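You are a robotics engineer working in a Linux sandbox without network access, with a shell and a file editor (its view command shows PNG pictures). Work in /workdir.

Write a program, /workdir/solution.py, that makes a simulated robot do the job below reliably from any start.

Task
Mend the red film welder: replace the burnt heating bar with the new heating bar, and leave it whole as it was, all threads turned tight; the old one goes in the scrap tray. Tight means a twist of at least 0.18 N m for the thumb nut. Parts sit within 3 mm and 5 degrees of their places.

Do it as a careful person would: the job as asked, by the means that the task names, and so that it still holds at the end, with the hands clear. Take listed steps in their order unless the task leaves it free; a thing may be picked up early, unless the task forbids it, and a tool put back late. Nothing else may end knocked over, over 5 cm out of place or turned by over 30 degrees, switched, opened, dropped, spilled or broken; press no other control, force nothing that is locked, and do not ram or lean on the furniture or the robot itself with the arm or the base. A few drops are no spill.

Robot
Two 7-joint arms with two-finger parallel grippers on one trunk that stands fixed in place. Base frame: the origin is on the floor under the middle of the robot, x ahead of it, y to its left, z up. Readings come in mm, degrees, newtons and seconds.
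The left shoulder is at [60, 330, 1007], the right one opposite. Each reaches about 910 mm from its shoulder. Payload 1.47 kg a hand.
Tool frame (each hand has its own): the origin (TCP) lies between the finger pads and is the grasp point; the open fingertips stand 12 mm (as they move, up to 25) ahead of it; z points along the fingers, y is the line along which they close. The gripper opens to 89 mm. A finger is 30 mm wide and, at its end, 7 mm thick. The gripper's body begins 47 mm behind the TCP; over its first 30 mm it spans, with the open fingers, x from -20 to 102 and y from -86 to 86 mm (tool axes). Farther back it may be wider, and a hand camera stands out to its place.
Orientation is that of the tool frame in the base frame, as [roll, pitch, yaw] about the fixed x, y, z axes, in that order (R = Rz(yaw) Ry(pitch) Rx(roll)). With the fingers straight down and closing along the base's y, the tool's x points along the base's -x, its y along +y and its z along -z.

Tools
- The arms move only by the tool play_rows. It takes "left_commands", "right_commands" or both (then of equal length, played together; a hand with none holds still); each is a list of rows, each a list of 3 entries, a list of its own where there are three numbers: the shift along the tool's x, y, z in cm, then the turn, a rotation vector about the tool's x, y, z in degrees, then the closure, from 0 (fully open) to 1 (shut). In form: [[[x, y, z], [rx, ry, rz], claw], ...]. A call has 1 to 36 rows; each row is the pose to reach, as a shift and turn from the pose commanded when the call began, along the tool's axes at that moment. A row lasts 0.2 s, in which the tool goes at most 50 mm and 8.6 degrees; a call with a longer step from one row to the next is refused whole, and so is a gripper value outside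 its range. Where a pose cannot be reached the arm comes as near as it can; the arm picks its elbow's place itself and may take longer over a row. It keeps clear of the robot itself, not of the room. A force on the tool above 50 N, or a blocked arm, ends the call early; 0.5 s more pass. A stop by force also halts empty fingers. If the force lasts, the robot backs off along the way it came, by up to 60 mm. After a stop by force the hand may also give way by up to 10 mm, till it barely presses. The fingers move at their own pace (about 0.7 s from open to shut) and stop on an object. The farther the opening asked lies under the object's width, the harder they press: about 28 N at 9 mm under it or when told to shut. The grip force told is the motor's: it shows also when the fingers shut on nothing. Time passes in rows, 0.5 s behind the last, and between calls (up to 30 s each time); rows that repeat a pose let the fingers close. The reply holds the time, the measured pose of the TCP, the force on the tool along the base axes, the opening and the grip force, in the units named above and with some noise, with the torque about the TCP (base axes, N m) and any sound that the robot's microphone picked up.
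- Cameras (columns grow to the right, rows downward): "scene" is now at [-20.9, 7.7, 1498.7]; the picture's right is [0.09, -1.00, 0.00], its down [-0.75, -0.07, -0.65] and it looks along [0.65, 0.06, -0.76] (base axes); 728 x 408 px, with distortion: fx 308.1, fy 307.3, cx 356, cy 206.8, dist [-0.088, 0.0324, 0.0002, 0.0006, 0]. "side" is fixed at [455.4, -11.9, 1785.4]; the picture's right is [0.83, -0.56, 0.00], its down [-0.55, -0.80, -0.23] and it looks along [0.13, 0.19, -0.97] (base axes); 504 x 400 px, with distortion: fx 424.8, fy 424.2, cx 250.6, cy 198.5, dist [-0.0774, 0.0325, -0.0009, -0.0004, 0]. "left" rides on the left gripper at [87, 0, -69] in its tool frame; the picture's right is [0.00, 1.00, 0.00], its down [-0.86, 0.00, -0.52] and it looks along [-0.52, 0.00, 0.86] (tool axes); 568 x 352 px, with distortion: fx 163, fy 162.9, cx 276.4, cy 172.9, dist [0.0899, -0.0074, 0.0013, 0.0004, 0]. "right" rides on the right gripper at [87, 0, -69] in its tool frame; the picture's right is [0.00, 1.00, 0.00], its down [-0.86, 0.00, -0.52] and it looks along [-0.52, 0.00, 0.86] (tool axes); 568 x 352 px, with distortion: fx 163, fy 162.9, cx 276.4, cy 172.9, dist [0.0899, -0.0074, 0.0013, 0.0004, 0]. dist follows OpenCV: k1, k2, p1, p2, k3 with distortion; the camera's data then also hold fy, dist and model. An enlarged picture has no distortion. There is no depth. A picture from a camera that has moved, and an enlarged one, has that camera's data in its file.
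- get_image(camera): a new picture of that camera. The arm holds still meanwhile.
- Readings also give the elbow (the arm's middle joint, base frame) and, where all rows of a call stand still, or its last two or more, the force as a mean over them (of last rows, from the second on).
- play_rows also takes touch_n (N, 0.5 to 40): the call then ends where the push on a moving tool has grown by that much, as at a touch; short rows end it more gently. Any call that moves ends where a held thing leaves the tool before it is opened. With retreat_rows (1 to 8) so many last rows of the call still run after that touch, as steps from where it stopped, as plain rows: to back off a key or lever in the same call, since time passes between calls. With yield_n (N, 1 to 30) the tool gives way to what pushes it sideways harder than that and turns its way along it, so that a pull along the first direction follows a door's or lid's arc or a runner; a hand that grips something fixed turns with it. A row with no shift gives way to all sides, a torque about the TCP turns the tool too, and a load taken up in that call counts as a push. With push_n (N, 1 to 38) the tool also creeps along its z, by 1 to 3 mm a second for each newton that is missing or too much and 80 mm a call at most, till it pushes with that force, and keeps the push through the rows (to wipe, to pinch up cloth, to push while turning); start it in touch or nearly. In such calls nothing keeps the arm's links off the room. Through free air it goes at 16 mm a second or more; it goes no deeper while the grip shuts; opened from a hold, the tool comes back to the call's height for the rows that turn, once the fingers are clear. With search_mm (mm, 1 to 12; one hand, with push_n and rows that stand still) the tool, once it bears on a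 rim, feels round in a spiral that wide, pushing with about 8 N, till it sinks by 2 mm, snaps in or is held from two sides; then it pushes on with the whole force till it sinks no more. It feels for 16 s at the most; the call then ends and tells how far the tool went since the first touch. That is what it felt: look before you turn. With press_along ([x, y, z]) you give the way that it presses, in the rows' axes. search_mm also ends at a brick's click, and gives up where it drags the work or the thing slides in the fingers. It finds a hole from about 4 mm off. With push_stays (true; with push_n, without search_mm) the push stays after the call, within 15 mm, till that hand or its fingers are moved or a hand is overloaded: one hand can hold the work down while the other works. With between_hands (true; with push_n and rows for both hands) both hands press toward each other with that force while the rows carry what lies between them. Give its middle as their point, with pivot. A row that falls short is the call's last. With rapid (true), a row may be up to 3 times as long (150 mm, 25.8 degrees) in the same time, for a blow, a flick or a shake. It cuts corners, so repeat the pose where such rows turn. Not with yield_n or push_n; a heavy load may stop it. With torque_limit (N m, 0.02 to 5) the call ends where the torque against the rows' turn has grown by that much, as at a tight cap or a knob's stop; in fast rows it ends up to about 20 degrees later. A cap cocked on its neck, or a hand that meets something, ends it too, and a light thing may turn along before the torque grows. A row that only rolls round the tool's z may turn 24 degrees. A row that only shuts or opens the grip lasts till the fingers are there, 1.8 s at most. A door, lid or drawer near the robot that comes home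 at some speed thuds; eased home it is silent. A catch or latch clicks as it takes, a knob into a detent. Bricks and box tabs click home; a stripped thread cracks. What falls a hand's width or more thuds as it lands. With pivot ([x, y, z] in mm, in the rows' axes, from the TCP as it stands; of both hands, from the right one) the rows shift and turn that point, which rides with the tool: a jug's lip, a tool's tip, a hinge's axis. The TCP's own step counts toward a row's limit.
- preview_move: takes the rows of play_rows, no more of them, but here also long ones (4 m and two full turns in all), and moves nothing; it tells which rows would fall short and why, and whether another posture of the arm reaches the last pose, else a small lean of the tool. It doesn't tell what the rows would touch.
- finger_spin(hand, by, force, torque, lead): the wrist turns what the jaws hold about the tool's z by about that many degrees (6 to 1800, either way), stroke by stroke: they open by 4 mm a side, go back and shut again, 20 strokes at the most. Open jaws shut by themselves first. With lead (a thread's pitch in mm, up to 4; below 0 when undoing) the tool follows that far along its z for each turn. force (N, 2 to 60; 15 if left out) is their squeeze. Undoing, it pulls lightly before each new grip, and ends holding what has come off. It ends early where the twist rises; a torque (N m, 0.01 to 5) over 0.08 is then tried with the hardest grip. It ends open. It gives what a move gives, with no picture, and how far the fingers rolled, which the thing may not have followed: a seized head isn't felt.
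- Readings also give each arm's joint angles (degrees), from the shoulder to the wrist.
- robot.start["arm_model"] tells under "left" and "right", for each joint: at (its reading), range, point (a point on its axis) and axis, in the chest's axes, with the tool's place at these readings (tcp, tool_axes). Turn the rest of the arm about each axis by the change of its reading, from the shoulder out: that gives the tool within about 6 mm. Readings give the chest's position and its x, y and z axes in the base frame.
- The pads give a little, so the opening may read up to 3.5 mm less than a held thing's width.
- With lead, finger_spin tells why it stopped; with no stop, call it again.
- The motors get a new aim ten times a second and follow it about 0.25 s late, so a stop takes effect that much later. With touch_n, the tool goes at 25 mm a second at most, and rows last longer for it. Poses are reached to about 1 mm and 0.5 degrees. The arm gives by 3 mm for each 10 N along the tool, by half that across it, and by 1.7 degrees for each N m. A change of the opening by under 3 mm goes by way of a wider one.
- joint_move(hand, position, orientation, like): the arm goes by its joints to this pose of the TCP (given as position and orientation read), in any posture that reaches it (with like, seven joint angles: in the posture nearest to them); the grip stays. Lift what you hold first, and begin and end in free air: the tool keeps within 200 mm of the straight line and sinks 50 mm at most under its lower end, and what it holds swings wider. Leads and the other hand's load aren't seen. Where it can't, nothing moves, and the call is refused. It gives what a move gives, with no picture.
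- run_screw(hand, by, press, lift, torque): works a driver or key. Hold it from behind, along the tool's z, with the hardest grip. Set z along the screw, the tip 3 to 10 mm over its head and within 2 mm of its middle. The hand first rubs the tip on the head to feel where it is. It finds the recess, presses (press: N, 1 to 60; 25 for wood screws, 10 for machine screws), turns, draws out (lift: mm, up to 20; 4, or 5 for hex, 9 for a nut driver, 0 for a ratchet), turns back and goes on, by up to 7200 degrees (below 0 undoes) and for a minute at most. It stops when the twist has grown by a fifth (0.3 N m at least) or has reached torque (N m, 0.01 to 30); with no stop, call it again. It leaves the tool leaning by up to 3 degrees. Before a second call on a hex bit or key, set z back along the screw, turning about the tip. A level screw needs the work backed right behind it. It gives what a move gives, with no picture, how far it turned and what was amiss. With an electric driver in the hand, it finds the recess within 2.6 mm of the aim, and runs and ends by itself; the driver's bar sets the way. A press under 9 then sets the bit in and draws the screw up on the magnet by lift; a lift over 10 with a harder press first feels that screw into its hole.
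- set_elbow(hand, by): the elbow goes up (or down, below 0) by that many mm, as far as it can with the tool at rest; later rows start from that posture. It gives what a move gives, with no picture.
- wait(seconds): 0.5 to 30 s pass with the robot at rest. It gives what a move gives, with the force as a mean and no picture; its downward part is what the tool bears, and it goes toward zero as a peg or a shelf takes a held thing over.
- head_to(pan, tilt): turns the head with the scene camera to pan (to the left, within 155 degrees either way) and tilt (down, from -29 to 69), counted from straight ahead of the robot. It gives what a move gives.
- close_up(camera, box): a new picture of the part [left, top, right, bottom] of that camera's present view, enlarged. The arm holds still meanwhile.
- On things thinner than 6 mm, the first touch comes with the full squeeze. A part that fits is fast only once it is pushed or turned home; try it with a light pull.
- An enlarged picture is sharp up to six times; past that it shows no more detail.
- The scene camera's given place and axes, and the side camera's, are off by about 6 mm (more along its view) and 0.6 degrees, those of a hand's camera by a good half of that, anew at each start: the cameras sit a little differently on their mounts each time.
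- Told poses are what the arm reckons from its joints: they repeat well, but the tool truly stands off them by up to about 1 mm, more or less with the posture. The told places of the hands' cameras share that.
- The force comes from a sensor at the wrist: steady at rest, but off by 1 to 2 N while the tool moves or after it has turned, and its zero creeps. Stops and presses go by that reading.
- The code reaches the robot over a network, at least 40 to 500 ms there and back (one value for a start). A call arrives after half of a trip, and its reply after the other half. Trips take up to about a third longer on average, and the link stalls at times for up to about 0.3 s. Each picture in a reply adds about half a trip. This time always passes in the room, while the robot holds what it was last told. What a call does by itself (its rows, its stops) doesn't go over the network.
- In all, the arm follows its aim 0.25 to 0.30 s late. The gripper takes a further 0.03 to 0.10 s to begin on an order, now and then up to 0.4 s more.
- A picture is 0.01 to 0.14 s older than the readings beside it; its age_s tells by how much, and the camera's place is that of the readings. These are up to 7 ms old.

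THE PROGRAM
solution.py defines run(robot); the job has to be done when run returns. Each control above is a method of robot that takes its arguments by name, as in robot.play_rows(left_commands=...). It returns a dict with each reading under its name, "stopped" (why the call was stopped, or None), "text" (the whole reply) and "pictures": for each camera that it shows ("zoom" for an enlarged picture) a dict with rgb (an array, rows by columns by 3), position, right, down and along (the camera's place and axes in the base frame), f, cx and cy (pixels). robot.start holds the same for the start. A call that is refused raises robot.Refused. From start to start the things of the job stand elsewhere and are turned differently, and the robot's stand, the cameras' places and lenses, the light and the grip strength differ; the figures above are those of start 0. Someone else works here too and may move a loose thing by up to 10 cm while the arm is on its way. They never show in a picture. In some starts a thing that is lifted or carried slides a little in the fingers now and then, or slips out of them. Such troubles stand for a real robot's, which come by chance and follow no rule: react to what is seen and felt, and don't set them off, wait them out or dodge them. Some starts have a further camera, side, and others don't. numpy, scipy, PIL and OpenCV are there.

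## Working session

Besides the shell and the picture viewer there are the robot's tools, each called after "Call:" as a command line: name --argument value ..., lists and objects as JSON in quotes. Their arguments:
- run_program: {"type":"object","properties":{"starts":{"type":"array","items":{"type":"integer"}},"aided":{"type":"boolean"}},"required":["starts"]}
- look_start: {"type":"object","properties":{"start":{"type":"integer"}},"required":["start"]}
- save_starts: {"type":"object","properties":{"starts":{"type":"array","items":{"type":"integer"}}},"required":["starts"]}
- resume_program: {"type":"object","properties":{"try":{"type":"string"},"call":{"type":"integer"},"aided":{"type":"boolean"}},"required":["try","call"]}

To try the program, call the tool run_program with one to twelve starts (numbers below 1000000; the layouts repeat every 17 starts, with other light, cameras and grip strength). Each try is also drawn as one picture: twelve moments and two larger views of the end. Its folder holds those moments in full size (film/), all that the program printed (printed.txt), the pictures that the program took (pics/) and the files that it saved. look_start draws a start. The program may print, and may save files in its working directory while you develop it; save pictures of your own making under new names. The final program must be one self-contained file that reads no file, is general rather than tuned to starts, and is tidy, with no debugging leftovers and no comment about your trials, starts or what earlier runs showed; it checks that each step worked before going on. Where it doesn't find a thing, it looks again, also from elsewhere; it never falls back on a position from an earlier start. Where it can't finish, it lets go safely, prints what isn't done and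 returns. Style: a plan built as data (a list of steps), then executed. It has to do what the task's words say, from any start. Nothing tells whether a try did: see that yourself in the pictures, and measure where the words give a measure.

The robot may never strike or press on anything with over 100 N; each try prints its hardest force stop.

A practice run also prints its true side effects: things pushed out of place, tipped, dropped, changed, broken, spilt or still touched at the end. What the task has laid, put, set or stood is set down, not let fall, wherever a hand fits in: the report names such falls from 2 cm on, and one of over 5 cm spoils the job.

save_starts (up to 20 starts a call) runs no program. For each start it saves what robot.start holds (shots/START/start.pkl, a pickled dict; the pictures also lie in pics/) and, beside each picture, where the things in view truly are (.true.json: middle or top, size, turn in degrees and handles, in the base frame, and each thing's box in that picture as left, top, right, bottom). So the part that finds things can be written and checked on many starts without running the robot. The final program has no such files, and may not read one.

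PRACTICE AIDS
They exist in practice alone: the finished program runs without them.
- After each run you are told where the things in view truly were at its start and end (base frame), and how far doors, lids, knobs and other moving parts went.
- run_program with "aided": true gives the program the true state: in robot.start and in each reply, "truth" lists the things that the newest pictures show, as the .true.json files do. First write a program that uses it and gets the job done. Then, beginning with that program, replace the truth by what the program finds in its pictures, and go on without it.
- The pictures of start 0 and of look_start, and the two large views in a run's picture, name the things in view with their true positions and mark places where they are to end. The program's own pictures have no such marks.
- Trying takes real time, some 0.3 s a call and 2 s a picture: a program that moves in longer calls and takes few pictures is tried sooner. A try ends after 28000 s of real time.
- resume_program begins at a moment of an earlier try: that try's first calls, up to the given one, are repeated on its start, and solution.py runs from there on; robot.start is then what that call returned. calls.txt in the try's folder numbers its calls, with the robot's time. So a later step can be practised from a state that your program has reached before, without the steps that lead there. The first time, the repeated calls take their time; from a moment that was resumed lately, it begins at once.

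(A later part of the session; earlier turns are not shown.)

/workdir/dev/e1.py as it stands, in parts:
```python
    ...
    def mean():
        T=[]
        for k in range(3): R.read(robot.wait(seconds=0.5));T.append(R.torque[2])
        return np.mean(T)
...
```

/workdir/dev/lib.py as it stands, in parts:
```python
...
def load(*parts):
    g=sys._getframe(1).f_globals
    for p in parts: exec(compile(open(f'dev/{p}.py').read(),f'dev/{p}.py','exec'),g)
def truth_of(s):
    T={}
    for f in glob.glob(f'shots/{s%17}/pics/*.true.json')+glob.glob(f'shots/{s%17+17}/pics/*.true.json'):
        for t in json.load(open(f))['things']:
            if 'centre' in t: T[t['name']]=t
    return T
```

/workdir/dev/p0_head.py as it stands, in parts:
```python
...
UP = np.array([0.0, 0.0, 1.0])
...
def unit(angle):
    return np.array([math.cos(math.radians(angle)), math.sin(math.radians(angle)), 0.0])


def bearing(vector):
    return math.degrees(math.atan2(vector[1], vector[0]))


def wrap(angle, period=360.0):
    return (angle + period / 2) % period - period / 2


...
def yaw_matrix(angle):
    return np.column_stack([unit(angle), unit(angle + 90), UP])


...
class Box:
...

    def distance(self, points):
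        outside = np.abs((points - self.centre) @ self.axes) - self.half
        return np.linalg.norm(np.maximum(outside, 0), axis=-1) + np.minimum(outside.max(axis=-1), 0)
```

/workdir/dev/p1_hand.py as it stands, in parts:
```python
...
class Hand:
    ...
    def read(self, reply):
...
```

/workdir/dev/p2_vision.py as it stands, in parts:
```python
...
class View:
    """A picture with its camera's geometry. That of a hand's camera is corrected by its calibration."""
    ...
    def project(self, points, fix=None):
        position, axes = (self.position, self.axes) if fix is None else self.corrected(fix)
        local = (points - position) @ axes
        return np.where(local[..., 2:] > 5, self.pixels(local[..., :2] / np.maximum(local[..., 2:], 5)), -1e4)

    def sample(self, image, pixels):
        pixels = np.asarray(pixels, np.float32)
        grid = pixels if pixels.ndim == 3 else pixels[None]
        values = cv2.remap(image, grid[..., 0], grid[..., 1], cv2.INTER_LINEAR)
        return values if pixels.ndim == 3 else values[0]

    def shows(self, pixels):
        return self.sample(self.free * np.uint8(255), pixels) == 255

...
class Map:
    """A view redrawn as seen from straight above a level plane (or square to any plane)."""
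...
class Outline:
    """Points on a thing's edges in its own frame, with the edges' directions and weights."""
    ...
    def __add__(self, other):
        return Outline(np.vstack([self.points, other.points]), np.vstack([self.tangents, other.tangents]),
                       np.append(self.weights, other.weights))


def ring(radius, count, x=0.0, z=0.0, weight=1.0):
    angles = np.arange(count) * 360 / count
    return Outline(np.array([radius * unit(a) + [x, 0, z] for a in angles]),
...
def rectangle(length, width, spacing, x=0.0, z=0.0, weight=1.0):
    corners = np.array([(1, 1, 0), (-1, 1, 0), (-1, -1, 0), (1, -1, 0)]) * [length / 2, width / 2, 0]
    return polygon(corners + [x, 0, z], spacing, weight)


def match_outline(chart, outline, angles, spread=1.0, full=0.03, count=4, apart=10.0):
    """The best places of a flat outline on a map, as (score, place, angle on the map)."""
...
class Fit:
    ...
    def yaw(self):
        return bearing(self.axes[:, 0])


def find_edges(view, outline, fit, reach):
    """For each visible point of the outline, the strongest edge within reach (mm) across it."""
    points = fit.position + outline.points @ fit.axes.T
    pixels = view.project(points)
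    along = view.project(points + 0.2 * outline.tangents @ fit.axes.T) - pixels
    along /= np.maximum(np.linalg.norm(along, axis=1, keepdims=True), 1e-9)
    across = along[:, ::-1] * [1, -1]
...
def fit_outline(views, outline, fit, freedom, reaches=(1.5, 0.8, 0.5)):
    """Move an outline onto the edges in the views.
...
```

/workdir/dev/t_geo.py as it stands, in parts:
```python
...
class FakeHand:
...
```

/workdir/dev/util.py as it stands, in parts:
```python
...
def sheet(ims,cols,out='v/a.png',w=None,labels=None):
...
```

View /workdir/v/a.png

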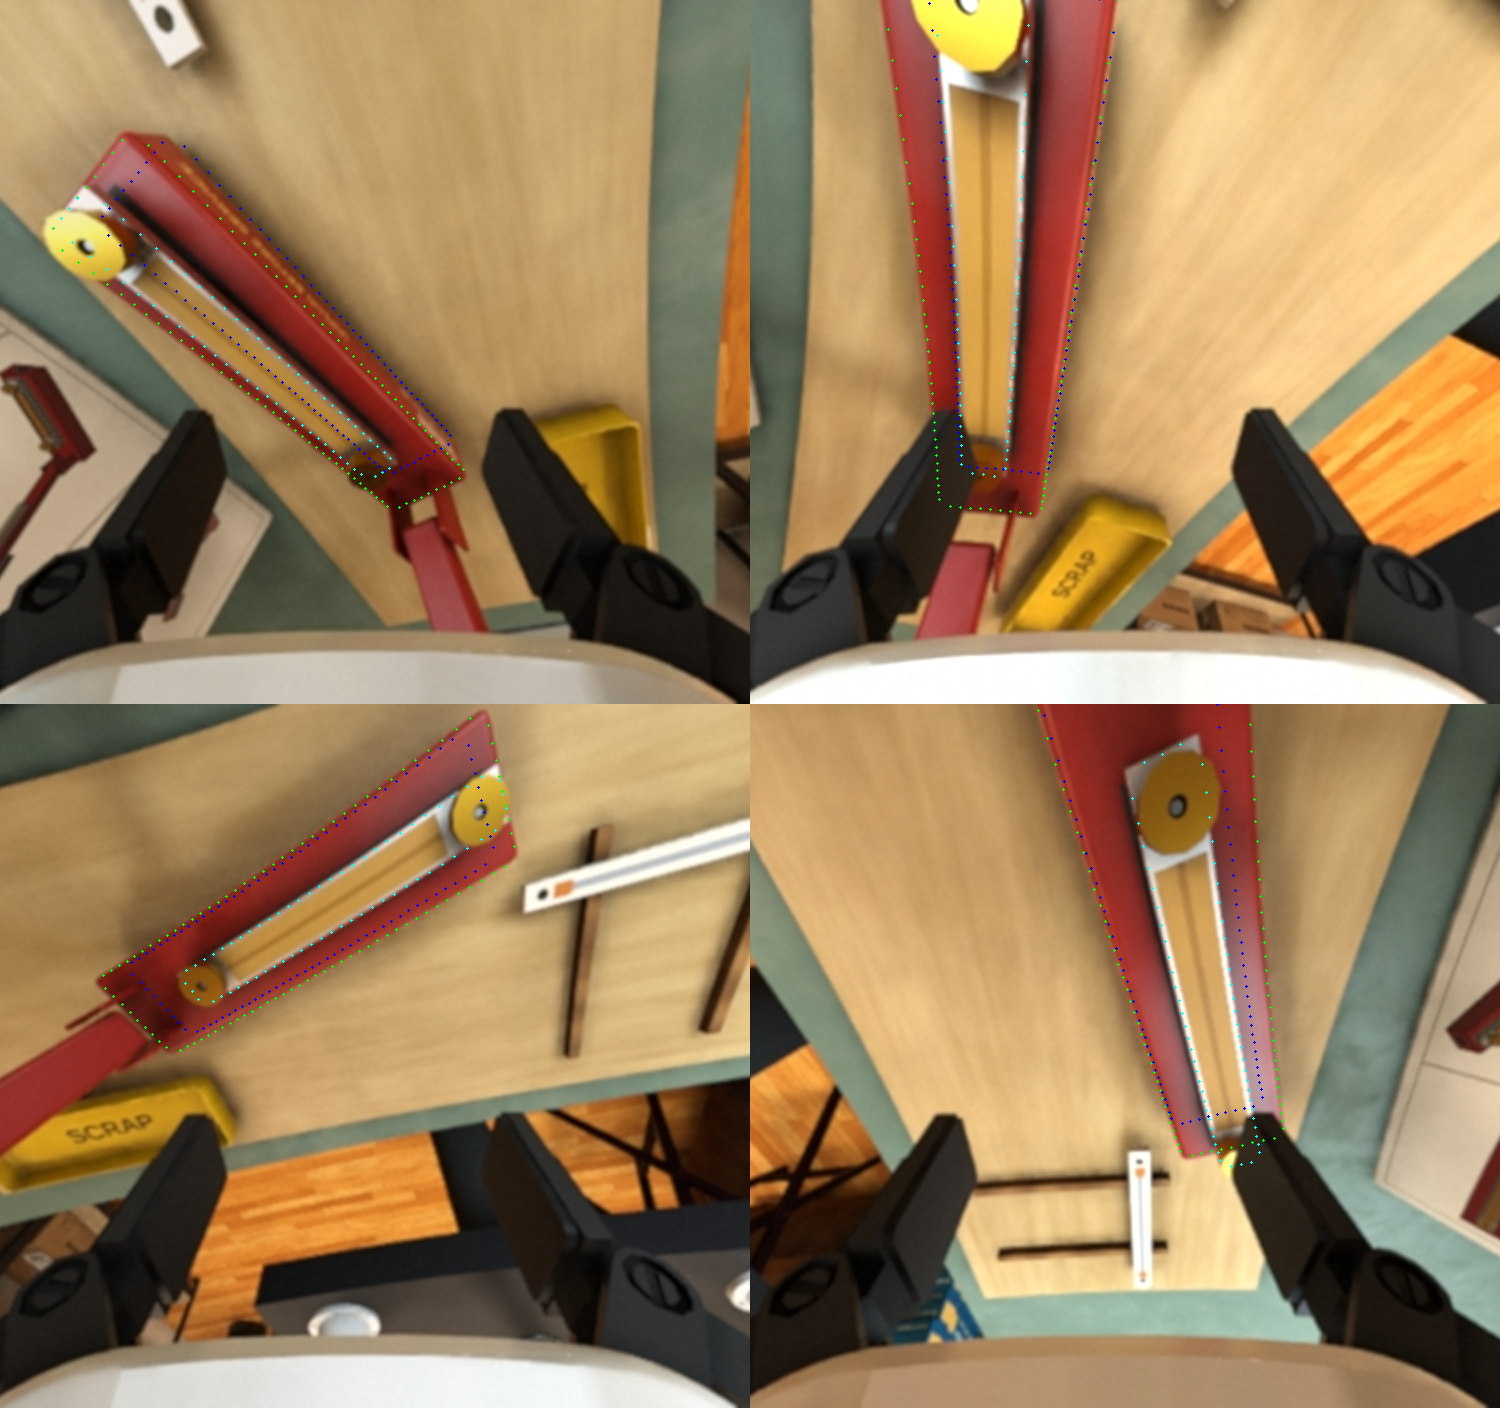

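```bash
cd /workdir && cp dev/p3_parts.py dev/old_p3.py && python3 - <<'E'
import re
s=open('dev/p2_vision.py').read()
s+='''

def silhouette(length, width, top, bottom, eye, x=0.0):
    """The level edges that bound a box for an eye (given in the box's frame)."""
    outline = rectangle(length, width, 8.0, x, top)
    outward = np.cross(outline.tangents, UP)
    outline.points[np.sum((eye - outline.points) * outward, axis=1) > 0, 2] = bottom
    return outline


def tints(rgb):
    """How much redder than green, and greener than blue, colours are; alike in light and shade."""
    tones = np.log(np.maximum(rgb, 0) + 8.0)
    return tones[..., 0] - tones[..., 1], tones[..., 1] - tones[..., 2]


def ramp(values, low, high):
    return np.clip((values - low) / (high - low), 0, 1)


def redness(rgb):
    red, yellow = tints(rgb)
    return ramp(red, 0.42, 0.7) * ramp(red - yellow, -0.25, 0.05)


def yellowness(rgb):
    red, yellow = tints(rgb)
    return ramp(yellow - red, 0.55, 0.95)


def warmth(rgb):
    return ramp(tints(rgb)[0], -0.15, 0.2)


def match_patch(chart, shade, size, angles, margin):
    """Where a rectangle on a map shows most of a shade, and a margin round it least: (score, place, angle)."""
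    layers = np.dstack([shade * chart.valid, chart.valid]).astype(np.float32)
    middle = (np.array(shade.shape[::-1]) - 1) / 2
    inner, outer = (tuple(2 * round(side / chart.grain / 2) + 1 for side in np.add(size, more)) for more in (0, 2 * margin))
    best = (0.0, chart.place(middle), 0.0)
    for angle in angles:
        turn = cv2.getRotationMatrix2D(tuple(middle), float(angle), 1.0)
        turned = cv2.warpAffine(layers, turn, shade.shape[::-1])
        inside, whole = (cv2.boxFilter(turned, -1, box, normalize=False, borderType=cv2.BORDER_CONSTANT)
                         for box in (inner, outer))
        around, area = whole - inside, np.prod(inner)
        score = (inside[..., 0] / (0.7 * inside[..., 1] + 0.3 * area)
                 - around[..., 0] / (0.7 * around[..., 1] + 0.3 * (np.prod(outer) - area)))
        row, column = np.unravel_index(score.argmax(), score.shape)
        if score[row, column] > best[0]:
            best = (float(score[row, column]), chart.place(cv2.invertAffineTransform(turn) @ [column, row, 1]), angle)
    return best
'''
open('dev/p2_vision.py','w').write(s)
E
cat > dev/p3_parts.py <<'E'


# ---------------------------------------------------------------- the things

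BOARD_TOP, TABLE_TOP = 740.0, 730.0
BASE_TOP, BED_TOP, STUD_TOP = 780.0, 784.0, 811.0
TRAY_FLOOR, TRAY_RIM, RAIL_TOP = 744.0, 765.0, 750.0
BOARD_SIZE, BASE_SIZE, TRAY_SIZE = (880.0, 340.0), (300.0, 75.0), (260.0, 85.0)
RAIL_SIZE, RAIL_SPACING = (188.0, 8.0), 110.0
HOLE_X = 95.0
BASE_X = -30.0
HINGE = np.array([-162.0, 0.0, 85.0])
ARM_AXES = Rotation.from_euler('y', -112, degrees=True).as_matrix()
FLAT = np.array([1.0, 1.0, 0.0])


def level(place, z, yaw):
    return Fit(np.array([place[0], place[1], z], float), yaw_matrix(yaw))


def find_block(view, shade, size, top, near, within, angles, margin=20.0):
    """A block that stands on the board, by its colour and then by its edges. Its support tells how surely."""
    grain = max(3.0, size[0] / 130)
    chart = Map(view, level(near, BOARD_TOP + 0.6 * (top - BOARD_TOP), 0).position, within + size[0] / 2 + margin, grain)
    score, place, yaw = match_patch(chart, shade(chart.rgb), size, angles, margin)
    fit = level(place, BOARD_TOP, yaw)
    outline = silhouette(*size, top - BOARD_TOP, 0.0, (view.position - fit.position) @ fit.axes)
    fit = fit_outline([view], outline, fit, np.array([15, 15, 0, 0, 0, 5]), (14, 8, 4, 2.5))
    fit.support = score
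    return fit


def find_welder(view, near, within):
    """The welder's frame: on the board midway between its studs, with x away from the hinge."""
    base = find_block(view, redness, BASE_SIZE, BASE_TOP, near, within, range(0, 180, 4))
    choices = []
    for yaw in (base.yaw, base.yaw + 180):
        welder = level(base.position - BASE_X * unit(yaw), BOARD_TOP, yaw)
        arm = welder.place(HINGE + np.outer(np.linspace(0, 260, 27), ARM_AXES[:, 0]))
        welder.support, welder.seen = base.support, base.seen
        choices.append((redness(view.sample(view.rgb, view.project(arm))).mean(), welder))
    return max(choices, key=lambda choice: choice[0])[1]


def find_tray(view, near, within):
    return find_block(view, yellowness, TRAY_SIZE, TRAY_RIM, near, within, range(0, 180, 4))


def find_board(view, near):
    return find_block(view, warmth, BOARD_SIZE, BOARD_TOP, near, 400, range(0, 180, 2), 35.0)


def find_rails(view, bar):
    rail = rectangle(*RAIL_SIZE, 8.0)
    outline = rail.shifted([0, RAIL_SPACING / 2, 0]) + rail.shifted([0, -RAIL_SPACING / 2, 0])
    chart = Map(view, level(bar.position, RAIL_TOP, 0).position, 150.0 + RAIL_SIZE[0] / 2, 2.0)
    score, place, yaw = match_outline(chart, outline, bar.yaw + 90 + np.arange(-30, 31, 2), count=1)[0]
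    return Fit(place, yaw_matrix(yaw), score)
E
python3 - <<'E'
s=open('dev/p2_vision.py').read()
s=s.replace('''                       np.append(self.weights, other.weights))
''','''                       np.append(self.weights, other.weights))

    def shifted(self, by):
        return Outline(self.points + by, self.tangents, self.weights)
''')
s=s.replace('''        return bearing(self.axes[:, 0])
''','''        return bearing(self.axes[:, 0])

    @property
    def tilt(self):
        return math.degrees(math.acos(min(1.0, abs(self.axes[2, 2]))))

    def place(self, points):
        return self.position + np.asarray(points, float) @ self.axes.T
''')
open('dev/p2_vision.py','w').write(s)
E
cat > dev/t_survey.py <<'E'
from dev.lib import *
load('p0_head','p1_hand','p2_vision','p3_parts')
def err(f,t,dx=0,per=180):
    if t is None: return '%.2f (none)          '%f.support
    d=f.place([dx,0,0])[:2]-t['centre'][:2];return '%.2f %5.0f %5.0f %5.1f'%(f.support,*d,wrap(f.yaw-t['yaw'],per))
cases=[]
for f in sorted(glob.glob('runs/008*/log.pkl')):
    log=pickle.load(open(f,'rb'));cases.append((f[5:16],View(log[0][1]),View(log[1][1]),{t['name']:t for t in log[0][2] if 'centre' in t}))
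for s in range(34):
    d=pickle.load(open(f'shots/{s}/start.pkl','rb'));v=View(d['pictures']['scene']);cases.append((str(s),v,v,truth_of(s)))
for n,v,z,T in cases:
    t0=time.time()
    aim=v.position+v.axes[:,2]*(740-v.position[2])/v.axes[2,2]
    w0=find_welder(v,aim,700);w=find_welder(z,w0.position,60);b=find_board(z,w.position);t=find_tray(z,b.position,400)
    nb=T['new heating bar'];r=find_rails(z,level(nb['centre'],758,nb['yaw']))
    print('%11s'%n,'|',err(w,T['red film welder'],-30,360),'|',err(b,T.get('welder repair board')),'|',err(t,T.get('scrap tray')),'| rails %.2f'%r.support,((r.position-nb['centre'])@yaw_matrix(nb['yaw']+90))[:2].round(),'%.1f'%(time.time()-t0))
E
python3 dev/t_survey.py
```

```text
008_start0/ | 0.66     0    11   5.3 | 0.79 (none)           | 0.75     3     6   0.9 | rails 0.65 [-82. -86.] 2.5
008_start10 | 0.73    -3    -7  -0.0 | 0.71 (none)           | 0.82 (none)           | rails 0.71 [-94.   7.] 2.1
008_start11 | 0.67   -11     6 -175.2 | 0.69 (none)           | 0.75 (none)           | rails 0.69 [-98.  14.] 1.7
008_start2/ | 0.73   -24     1  -6.4 | 0.74 (none)           | 0.77   -17    -9   1.1 | rails 0.67 [-104.    6.] 1.9
008_start4/ | 0.63   -15   -15  -7.4 | 0.79 (none)           | 0.75 (none)           | rails 0.68 [-106.   10.] 1.8
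008_start9/ | 0.54   -17     5  -4.1 | 0.60    -6   -10  -0.2 | 0.58 (none)           | rails 0.67 [-94.  -5.] 2.0
          0 | 0.69   -10    13  -5.0 | 0.68    12    13   0.8 | 0.78     3     7   0.7 | rails 0.71 [150. -80.] 2.1
          1 | 0.61   -22    -2  -2.5 | 0.62  -112  -788  89.1 | 0.01  -469  -781  84.5 | rails 0.62 [-76.   3.] 1.7
          2 | 0.77   -19     0   1.5 | 0.64    -9    -3   1.0 | 0.84   -15     1   0.2 | rails 0.63 [104. -46.] 1.7
          3 | 0.68   -11     6   1.1 | 0.56 (none)           | 0.82     8    13   1.0 | rails 0.61 [-90.  16.] 1.8
          4 | 0.63   -15   -13  -1.8 | 0.64 (none)           | 0.61     6    -5  -1.1 | rails 0.54 [-86.   7.] 1.6
          5 | 0.65   -14     6   1.0 | 0.71    -5     5   0.7 | 0.85   -17    -1   0.7 | rails 0.59 [39. 83.] 1.7
          6 | 0.62   -18   -11 179.7 | 0.56    -4    -4  -0.2 | 0.74     1     0  -0.2 | rails 0.65 [-84.   3.] 1.6
          7 | 0.73   -22     4  -1.2 | 0.60    -3     2   1.2 | 0.80    -7    -5  -1.2 | rails 0.62 [-96.   6.] 1.6
          8 | 0.72   -24    -2 177.9 | 0.62    -5    -8  -0.2 | 0.81    -2     3   0.7 | rails 0.71 [152. -11.] 1.7
          9 | 0.53    -8    11 -10.7 | 0.54  -781  -580  50.5 | 0.21 (none)           | rails 0.36 [-130.   37.] 1.6
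         10 | 0.75    -9    -9  -0.6 | 0.64    12  -786 -85.9 | 0.00  -323 -1210 -50.4 | rails 0.58 [ 112. -112.] 1.6
         11 | 0.61   -16   -58 178.0 | 0.59 (none)           | 0.09 (none)           | rails 0.68 [103.  34.] 1.7
         12 | 0.64   -11     4  -6.1 | 0.56  -175  -784 -87.9 | 0.03  -504  -839 -71.6 | rails 0.68 [21. 21.] 2.2
         13 | 0.59   -21    -9 -178.3 | 0.56    -3     8   0.2 | 0.71     1     9   0.5 | rails 0.64 [ 40. -44.] 2.1
         14 | 0.67   -23    -6  -8.3 | 0.65    -5   -12  -0.1 | 0.83    -3   -12   0.8 | rails 0.60 [-102.   -4.] 1.7
         15 | 0.63   -22     9  -0.3 | 0.58    23  -833 -88.1 | 0.00   150 -1090  89.6 | rails 0.63 [-75.  17.] 1.7
         16 | 0.75   -19     0  -0.3 | 0.63 (none)           | 0.80     4    -0   0.2 | rails 0.65 [103.  62.] 2.0
         17 | 0.60   -29     3  -8.4 | 0.66    -9    -9  -0.0 | 0.85   -12     1  -2.6 | rails 0.56 [166. -46.] 1.9
         18 | 0.68    -1     4   0.9 | 0.60  -212  -789  89.5 | 0.01  -462  -867 -83.3 | rails 0.66 [ -5. -80.] 1.9
         19 | 0.76   -14    -8  -1.0 | 0.61    -1    -8   0.1 | 0.80     6     1   0.2 | rails 0.67 [158.  16.] 1.7
         20 | 0.70   -25    12   2.3 | 0.61 (none)           | 0.84     1    12   0.6 | rails 0.54 [-107.  -78.] 1.6
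         21 | 0.65    -7    -5   0.5 | 0.58 (none)           | 0.55     1     2   1.2 | rails 0.64 [-92.  12.] 1.9
         22 | 0.65   -13    19  -1.8 | 0.69     5     9  -0.2 | 0.84     3    10  -2.5 | rails 0.61 [52.  7.] 2.2
         23 | 0.67     6     1  -0.3 | 0.58    17    -2   0.5 | 0.77    21    -1   1.1 | rails 0.69 [153.  37.] 1.8
         24 | 0.76   -30    18  -1.6 | 0.63   -39  -773 -88.6 | 0.14  -499  -834 -71.6 | rails 0.64 [106. 108.] 1.8
         25 | 0.69   -30   -18  -1.1 | 0.61   -12    -0   0.2 | 0.82   -14     4  -1.9 | rails 0.64 [  44. -110.] 1.8
         26 | 0.54    -1     9  -6.9 | 0.47  -617  -526 -83.7 | 0.23 (none)           | rails 0.44 [-79.  -3.] 1.7
         27 | 0.77   -13   -10  -1.0 | 0.59    -0    -8   0.3 | 0.81     1    -3   0.5 | rails 0.63 [132.   5.] 2.2
         28 | 0.51   -11   -45   1.0 | 0.66 (none)           | 0.18 (none)           | rails 0.57 [143. -51.] 2.2
         29 | 0.67   -17    -7  -7.7 | 0.59  -157  -805 -89.3 | 0.02  -503  -851 -70.6 | rails 0.70 [ 91. -23.] 2.0
         30 | 0.73   -16     5   1.2 | 0.60    -2     2   0.4 | 0.65     3   -14   0.3 | rails 0.64 [150. -54.] 1.9
         31 | 0.70     1     3   1.1 | 0.56    10     5   0.3 | 0.80    12     1   1.0 | rails 0.65 [-60.   3.] 1.9
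         32 | 0.69   -32    14  -0.3 | 0.65   -17    20   0.5 | 0.87   -23    14   0.3 | rails 0.56 [-123.  -78.] 1.8
         33 | 0.71   -40     3   1.0 | 0.64 (none)           | 0.84   -15     8   1.5 | rails 0.61 [ 61. -69.] 1.8
```

```bash
cd /workdir && python3 - <<'E'
s=open('dev/p2_vision.py').read()
a=s.index('def silhouette(');b=s.index('def tints(')
s=s[:a]+s[b:]
a=s.index('def match_patch(')
s=s[:a]+'''def match_patch(chart, shade, size, angles, margin, within, pair=0.0):
    """Where a rectangle (or a pair side by side) on a map has most of a shade and its margin least."""
    layers = np.dstack([shade * chart.valid, chart.valid]).astype(np.float32)
    middle = (np.array(shade.shape[::-1]) - 1) / 2
    near = np.linalg.norm(chart.points - chart.place(middle), axis=-1) <= within
    inner, outer = (tuple(2 * round(side / chart.grain / 2) + 1 for side in np.add(size, more)) for more in (0, 2 * margin))
    best = Fit(chart.place(middle), np.eye(3))
    for angle in angles:
        turn = cv2.getRotationMatrix2D(tuple(middle), float(angle), 1.0)
        turned = cv2.warpAffine(layers, turn, shade.shape[::-1])
        inside, whole = (cv2.boxFilter(turned, -1, box, normalize=False, borderType=cv2.BORDER_CONSTANT)
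                         for box in (inner, outer))
        around, area = whole - inside, np.prod(inner)
        score = (inside[..., 0] / (0.7 * inside[..., 1] + 0.3 * area)
                 - around[..., 0] / (0.7 * around[..., 1] + 0.3 * (np.prod(outer) - area)))
        score = near * np.minimum(*(np.roll(score, side * round(pair / 2 / chart.grain), axis=0) for side in (-1, 1)))
        row, column = np.unravel_index(score.argmax(), score.shape)
        if score[row, column] > best.support:
            place = chart.place(cv2.invertAffineTransform(turn) @ [column, row, 1])
            best = Fit(place, yaw_matrix(angle), float(score[row, column]))
    return best


def draw_boxes(view, boxes, values):
    image = np.zeros(view.free.shape, np.uint8)
    for box, value in zip(boxes, values):
        pixels = view.project(box.corners())
        if np.abs(pixels).max() < 5000:
            cv2.fillConvexPoly(image, cv2.convexHull(np.round(pixels * 16).astype(np.int32)), value, cv2.LINE_AA, 4)
    return image


def fit_shape(view, shade, shape, covers, start):
    """Slide and turn a shape of boxes on its plane until it has the shade wherever the covers leave it bare."""
    gain = ((2 * shade - 1) * view.free).astype(np.float32)

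    def drawn(by):
        fit = Fit(start.position + [by[0], by[1], 0], yaw_matrix(start.yaw + by[2]))
        return fit, draw_boxes(view, [box.on(fit) for box in shape + covers], [255] * len(shape) + [0] * len(covers))

    change = np.zeros(3)
    for size in (1.0, 0.3):
        simplex = change + size * np.vstack([np.zeros(3), np.diag([20.0, 20.0, 5.0])])
        change = optimize.minimize(lambda by: -float(np.vdot(drawn(by)[1], gain)), change, method='Nelder-Mead',
                                   options=dict(initial_simplex=simplex, xatol=0.3, fatol=np.inf, maxfev=150)).x
    fit, image = drawn(change)
    visible = image * view.free / 255
    fit.support = float((visible * shade).sum() / (visible.sum() + 30))
    fit.seen = float(view.shows(view.project(np.vstack([box.on(fit).corners(0.7) for box in shape]))).mean())
    return fit
'''
open('dev/p2_vision.py','w').write(s)
s=open('dev/p0_head.py').read()
s=s.replace('''    def distance(self, points):''','''    def on(self, frame):
        """This box, which is given in a frame, in the base frame."""
        return Box(frame.place(self.centre), frame.axes @ self.axes, self.half)

    def corners(self, scale=1.0):
        return self.centre + (np.array(list(itertools.product((-scale, scale), repeat=3))) * self.half) @ self.axes.T

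    def distance(self, points):''')
s+='''

def block(length, width, bottom, top, x=0.0, y=0.0):
    return Box(np.array([x, y, (bottom + top) / 2]), np.eye(3), np.array([length, width, top - bottom]) / 2)
'''
open('dev/p0_head.py','w').write(s)
E
cat > dev/p3_parts.py <<'E'


# ---------------------------------------------------------------- the things

BOARD_TOP, TABLE_TOP = 740.0, 730.0
BED_TOP, STUD_TOP = 784.0, 811.0
TRAY_FLOOR, TRAY_RIM, RAIL_TOP = 744.0, 765.0, 750.0
HOLE_X = 95.0
FLAT = np.array([1.0, 1.0, 0.0])

# Shapes in frames that lie on the floor; the welder's is midway between its studs, with x away from the hinge.
BOARD = block(880, 340, BOARD_TOP - 1, BOARD_TOP)
TRAY = block(260, 85, BOARD_TOP, TRAY_RIM)
TRAY_WALLS = ([block(260, 3, BOARD_TOP, TRAY_RIM, y=y) for y in (-41, 41)]
              + [block(3, 85, BOARD_TOP, TRAY_RIM, x=x) for x in (-128.5, 128.5)])
RAILS = [block(190, 10, BOARD_TOP, RAIL_TOP, y=y) for y in (-55, 55)]
WELDER_BASE = block(300, 75, BOARD_TOP, 780, x=-30)
WELDER_STACK = block(224, 26, 780, 802)
WELDER_HINGE = block(32, 44, 780, 831, x=-162)
ARM_FRAME = Fit(np.array([-162.0, 0.0, 825.0]), Rotation.from_euler('y', -112, degrees=True).as_matrix())
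WELDER_ARM = block(296, 34, -10, 12, x=146).on(ARM_FRAME)
ARM_PAD = block(172, 20, -24, -10, x=162).on(ARM_FRAME)
ARM_HANDLE = block(90, 30, 12, 28, x=250).on(ARM_FRAME)


def level(place, yaw, z=0.0):
    return Fit(np.array([place[0], place[1], z], float), yaw_matrix(yaw))


def find_block(view, shade, box, near, within, step=4, margin=20.0):
    """A first guess at a block's frame, from its colour."""
    chart = Map(view, FLAT * near + UP * box.centre[2], within + box.half[0] + margin, max(4.0, box.half[0] / 60))
    fit = match_patch(chart, shade(chart.rgb), 2 * box.half[:2], range(0, 180, step), margin, within)
    return level(fit.position, fit.yaw)


def find_welder(view, near, within, yaw=None):
    base, shade = find_block(view, redness, WELDER_BASE, near, within), redness(view.rgb)
    yaws = (base.yaw, base.yaw + 180) if yaw is None else (yaw + wrap(base.yaw - yaw, 180),)
    fits = [fit_shape(view, shade, [WELDER_BASE, WELDER_ARM], [WELDER_STACK, ARM_PAD, ARM_HANDLE],
                      level(base.position - WELDER_BASE.centre[0] * unit(yaw), yaw)) for yaw in yaws]
    return max(fits, key=lambda fit: fit.support)


def find_tray(view, near, within):
    return fit_shape(view, yellowness(view.rgb), [TRAY], [], find_block(view, yellowness, TRAY, near, within))


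def find_board(view, near):
    return fit_shape(view, warmth(view.rgb), [BOARD], [], find_block(view, warmth, BOARD, near, 330, 3, 35.0))


def find_rails(view, bar):
    chart = Map(view, FLAT * bar.position + UP * (RAIL_TOP - 3), 230.0, 2.0)
    light = chart.tones[..., 1]
    groove = ramp(cv2.morphologyEx(light, cv2.MORPH_BLACKHAT, np.ones((13, 13))), 0.05, 0.25)
    rails = match_patch(chart, groove, 2 * RAILS[0].half[:2], bar.yaw + 90 + np.arange(-20, 21, 2), 10, 110, pair=110)
    return Fit(FLAT * rails.position, rails.axes, rails.support)
E
sed -i "s/find_welder(z,w0.position,60)/find_welder(z,w0.position,60,w0.yaw)/; s/level(nb\['centre'\],758,nb\['yaw'\])/level(nb['centre'],nb['yaw'],758)/" dev/t_survey.py
cat >> dev/t_survey.py <<'E'
    if len(n)>3:
        im=z.rgb.copy()
        for box in [x.on(w) for x in (WELDER_BASE,WELDER_ARM,WELDER_STACK,ARM_PAD,ARM_HANDLE,WELDER_HINGE)]+[TRAY.on(t),BOARD.on(b)]+[x.on(r) for x in RAILS]:
            cv2.polylines(im,[cv2.convexHull(z.project(box.corners()).round().astype(np.int32))],True,(0,255,0),1)
        ims.append(im)
sheet(ims,2)
E
sed -i 's/^cases=\[\]/cases=[];ims=[]/' dev/t_survey.py; python3 dev/t_survey.py
```

```text
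008_start0/ | 0.78    19    13   1.3 | 0.95 (none)           | 0.85    10    10  -0.2 | rails 0.50 [-83.  17.] 1.9
008_start10 | 0.79     6    -3   1.6 | 0.87 (none)           | 0.83 (none)           | rails 0.53 [-92.   4.] 1.8
008_start11 | 0.77     6     4   0.4 | 0.73 (none)           | 0.84 (none)           | rails 0.51 [-98.  10.] 1.4
008_start2/ | 0.80    -3     1   1.4 | 0.88 (none)           | 0.85    -9    -2   0.2 | rails 0.47 [-104.    2.] 1.4
008_start4/ | 0.74     2    -6   0.2 | 0.87 (none)           | 0.83 (none)           | rails 0.50 [-108.    6.] 1.6
008_start9/ | 0.72    -2   -12  -0.4 | 0.70    -8   -10  -0.0 | 0.70 (none)           | rails 0.50 [-92.  -8.] 1.9
          0 | 0.78    22    13   1.4 | 0.95     9    14   0.8 | 0.85    11    12   0.1 | rails 0.36 [-81.  14.] 1.8
          1 | 0.57     5    -6  -1.4 | 0.92    -4    -5   0.8 | 0.81     1    -5   0.0 | rails 0.42 [-96.   1.] 1.4
          2 | 0.81     1     4   0.6 | 0.90   -13     1   1.0 | 0.82    -8     0  -0.1 | rails 0.44 [-100.    1.] 1.5
          3 | 0.56    14     4  -0.4 | 0.67 (none)           | 0.83     8     5  -1.2 | rails 0.28 [-89.  10.] 1.5
          4 | 0.71     5    -6   0.5 | 0.82 (none)           | 0.61     9    -8   0.1 | rails 0.16 [-92.   2.] 1.5
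          5 | 0.75     2     3  -0.1 | 0.86   -10     6   0.8 | 0.80    -6    -1  -0.5 | rails 0.30 [-100.    6.] 1.7
          6 | 0.44     7    -0  -1.6 | 0.84    -8     1  -0.2 | 0.74     2     0  -0.9 | rails 0.43 [-102.    1.] 1.3
          7 | 0.64     7     3   0.5 | 0.73    -6     6   1.1 | 0.77    -3     7  -0.2 | rails 0.57 [-96.   5.] 1.2
          8 | 0.49     5    -6  -0.4 | 0.86    -9    -5  -0.1 | 0.85    -3    -4  -1.1 | rails 0.54 [-98.  -3.] 1.3
          9 | 0.66     5   -14  -0.2 | 0.66   -21   -30   0.1 | 0.62 (none)           | rails 0.06 [-100.   36.] 1.3
         10 | 0.71    12    -2   0.7 | 0.88    -4     2   0.9 | 0.81     4    -5  -0.0 | rails 0.41 [-92.   4.] 1.3
         11 | 0.41     8     5 179.6 | 0.68 (none)           | 0.78 (none)           | rails 0.29 [-101.   11.] 1.3
         12 | 0.64    21     6  -0.4 | 0.74     7    11   0.4 | 0.85    14     8  -0.1 | rails 0.35 [-67.   7.] 1.2
         13 | 0.40    10     5  -1.2 | 0.72    -5    10   0.3 | 0.70     3    10  -1.6 | rails 0.42 [ 34. -32.] 1.5
         14 | 0.77     4   -10   1.2 | 0.88    -9   -13  -0.0 | 0.78    -3   -12  -0.1 | rails 0.46 [-104.   -6.] 1.3
         15 | 0.72     1     9   0.4 | 0.70    -8    13   0.9 | 0.81    -3     8  -1.1 | rails 0.37 [-101.   17.] 1.5
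         16 | 0.76    13     1  -0.3 | 0.87 (none)           | 0.82     6    -3   0.1 | rails 0.47 [-74.   4.] 1.4
         17 | 0.53    -2    -3  -0.9 | 0.75   -12     5  -0.1 | 0.81    -6    -1  -1.1 | rails 0.44 [-82.   7.] 1.3
         18 | 0.75    20     4   1.2 | 0.93     9     5   0.9 | 0.83    10     4   0.2 | rails 0.55 [-82.   5.] 1.3
         19 | 0.80    13    -1   0.2 | 0.93    -3     0   0.1 | 0.84     7     0  -1.5 | rails 0.45 [-100.   -7.] 1.3
         20 | 0.62     4     9  -1.2 | 0.82 (none)           | 0.79     1    11  -0.6 | rails 0.29 [-97.  19.] 1.3
         21 | 0.58    11     3   1.2 | 0.88 (none)           | 0.64     0     2   0.9 | rails 0.53 [-89.  10.] 1.3
         22 | 0.77    18    11  -0.8 | 0.87     2    11  -0.2 | 0.81     9    10  -0.6 | rails 0.35 [-63.  14.] 1.2
         23 | 0.78    32    -1  -0.3 | 0.80    15    -3   0.7 | 0.84    21    -2  -0.3 | rails 0.39 [-72.  -5.] 1.2
         24 | 0.76    -5    14   0.9 | 0.89   -16    24   2.1 | 0.81   -14    11   2.1 | rails 0.50 [-103.   20.] 1.3
         25 | 0.56    -4    -8  -0.7 | 0.85   -18     2   0.1 | 0.85   -10     2  -1.8 | rails 0.23 [-87.  10.] 1.3
         26 | 0.70    18   -14  -0.8 | 0.84    18     1   0.1 | 0.59 (none)           | rails 0.23 [-80.   7.] 1.2
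         27 | 0.65     9    -4   0.1 | 0.93    -4    -3   0.5 | 0.83     3    -4  -0.4 | rails 0.49 [-98.  -3.] 1.5
         28 | 0.33    16     6  -0.2 | 0.64 (none)           | 0.69 (none)           | rails 0.32 [-89.  10.] 1.4
         29 | 0.61     9    -7  -0.9 | 0.88    -3    -6   1.0 | 0.80     2   -10  -0.3 | rails 0.42 [-74.  -3.] 1.4
         30 | 0.78    11     2  -0.6 | 0.87    -2     3   0.3 | 0.61     6     1  -6.5 | rails 0.49 [-98.   3.] 1.2
         31 | 0.68    22     1   1.3 | 0.96     8     2   0.2 | 0.85    11     2  -1.1 | rails 0.55 [-86.   2.] 1.2
         32 | 0.76    -9    14  -0.2 | 0.83   -21    21   0.3 | 0.80   -14    17  -2.3 | rails 0.39 [-87.  21.] 1.2
         33 | 0.62    -7     1   0.4 | 0.82 (none)           | 0.82   -14    -1  -0.2 | rails 0.24 [-83.  10.] 1.2
```

View /workdir/v/a.png

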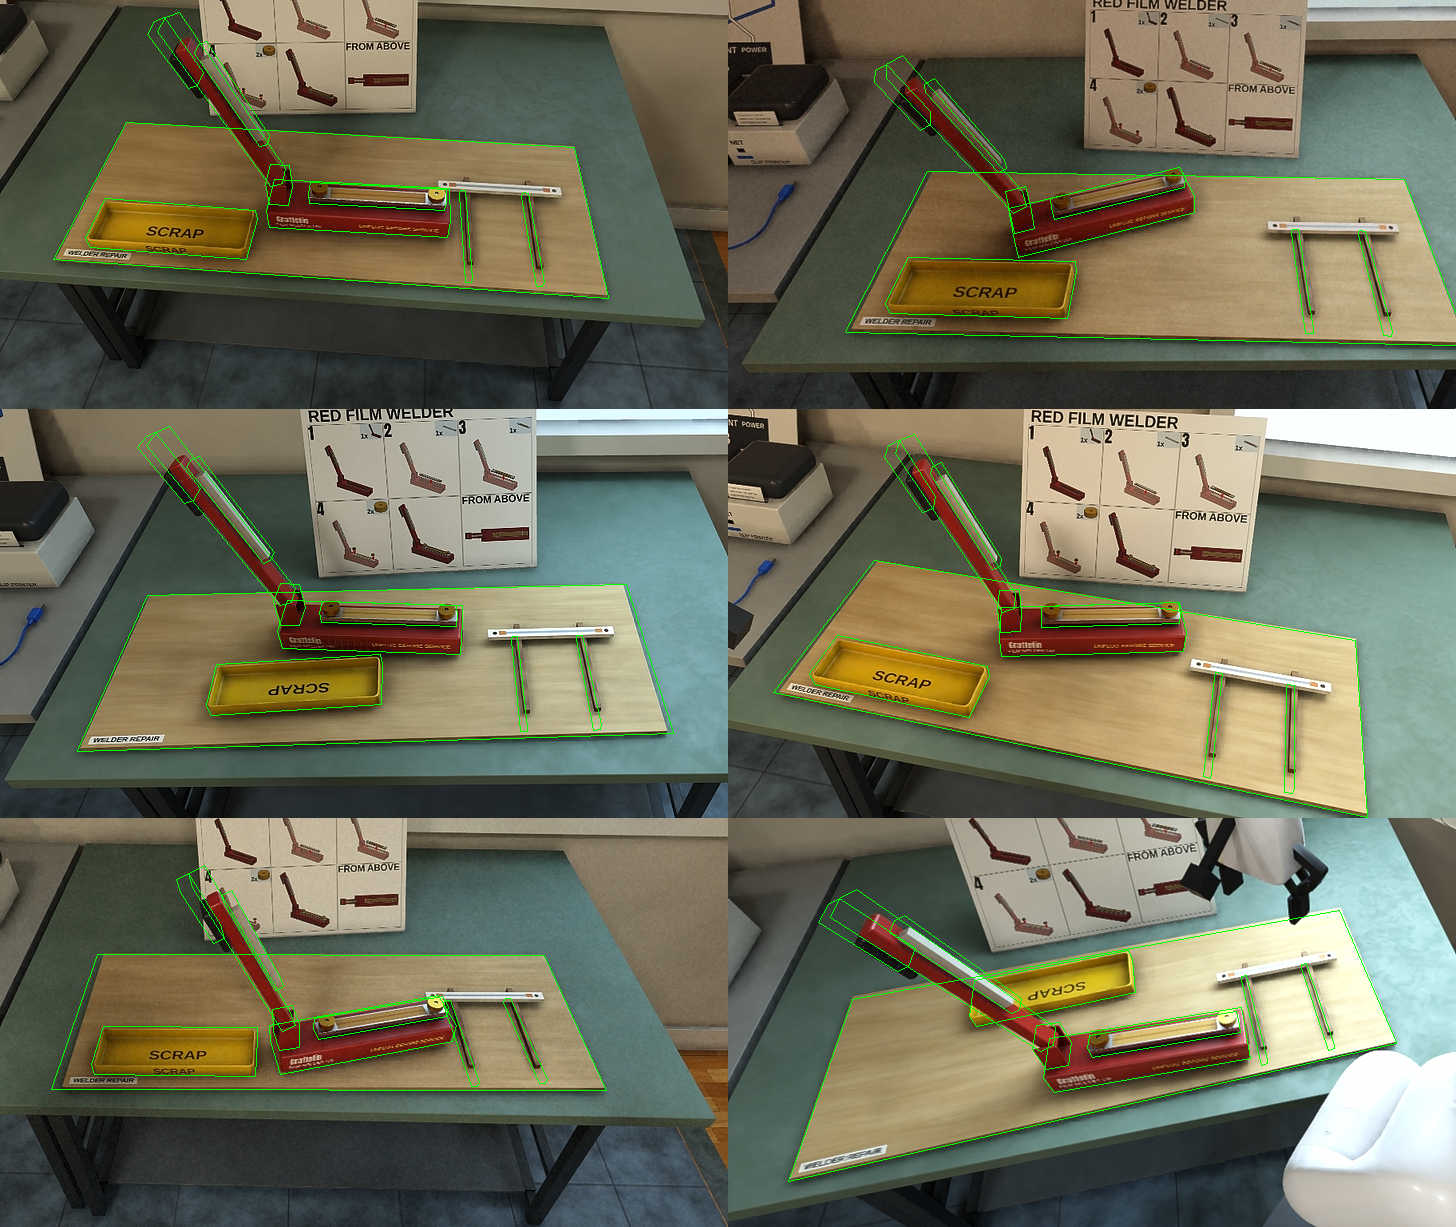

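```bash
cd /workdir && python3 - <<'E'
s=open('dev/p3_parts.py').read()
s=s.replace("block(296, 34, -10, 12, x=146)","block(270, 32, -10, 12, x=130)").replace("block(172, 20, -24, -10, x=162)","block(160, 20, -22, -10, x=162)").replace("block(90, 30, 12, 28, x=250)","block(70, 30, 12, 24, x=228)")
s=s.replace("RAILS = [block(190, 10,","RAILS = [block(230, 10,").replace("2 * RAILS[0].half[:2], bar.yaw","(150, 10), bar.yaw").replace("10, 110, pair=110","10, 120, pair=110")
open('dev/p3_parts.py','w').write(s)
E
python3 dev/t_survey.py | awk '{print}' > /tmp/o.txt; python3 - <<'E'
import numpy as np
R=[]
for l in open('/tmp/o.txt'):
    p=l.split('|')
    if 'none' in l: continue
    R.append([[float(x) for x in q.split()] for q in p[1:4]])
R=np.array(R);print((R[:,0]-R[:,2]).mean(0),(R[:,0]-R[:,2]).std(0),(R[:,1]-R[:,2]).mean(0),R.mean(0))
E
cat >> dev/t_geo.py <<'E'
ims=[]
for f in sorted(glob.glob('runs/008*/log.pkl')):
    log=pickle.load(open(f,'rb'));w=[t for t in log[0][2] if t['name']=='red film welder'][0]
    W=level(np.array(w['centre'])+30*unit(w['yaw']),w['yaw'])
    for e in log:
        if e[0]=='hand':
            v=View(e[1],FakeHand(e[4]));p=v.project(ARM_FRAME.position@W.axes.T+W.position+UP*100)
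            if not(60<p[0]<500 and 10<p[1]<260): continue
            im=cv2.resize(v.rgb,None,fx=2,fy=2,interpolation=cv2.INTER_CUBIC)
            for box in (WELDER_ARM,ARM_PAD,WELDER_HINGE,WELDER_BASE):
                C=box.on(W).corners()
                for i in range(8):
                    for j in (1,2,4):
                        if not i&j:
                            for q in v.project(np.linspace(C[i],C[i|j],30))*2+.5:
                                if abs(q).max()<3000: cv2.circle(im,(int(q[0]),int(q[1])),0,(0,255,0),-1)
            ims.append(im)
print(len(ims));sheet(ims[:4],2,w=800)
E
python3 dev/t_geo.py
```

```text
[-0.10416667  6.91666667  0.375       0.85      ] [0.12291314 2.13924961 3.06611182 1.40653238] [ 0.04958333 -5.91666667  2.625       1.43333333] [[ 0.69916667  8.375       1.91666667 -0.05      ]
 [ 0.85291667 -4.45833333  4.16666667  0.53333333]
 [ 0.80333333  1.45833333  1.54166667 -0.9       ]]Traceback (most recent call last):
  File "/workdir/dev/t_geo.py", line 11, in <module>
    i=int(e[0][3]);v=View(e[1],FakeHand(e[4]));r=fit_nut(v,nuts[i],12)
                                                 ^^^^^^^
NameError: name 'fit_nut' is not defined
```

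```bash
cd /workdir && sed -i "s/'p2_vision','p3_parts')/'p2_vision','old_p3','p3_parts')/" dev/t_geo.py && python3 dev/t_geo.py
```

```text
2
```

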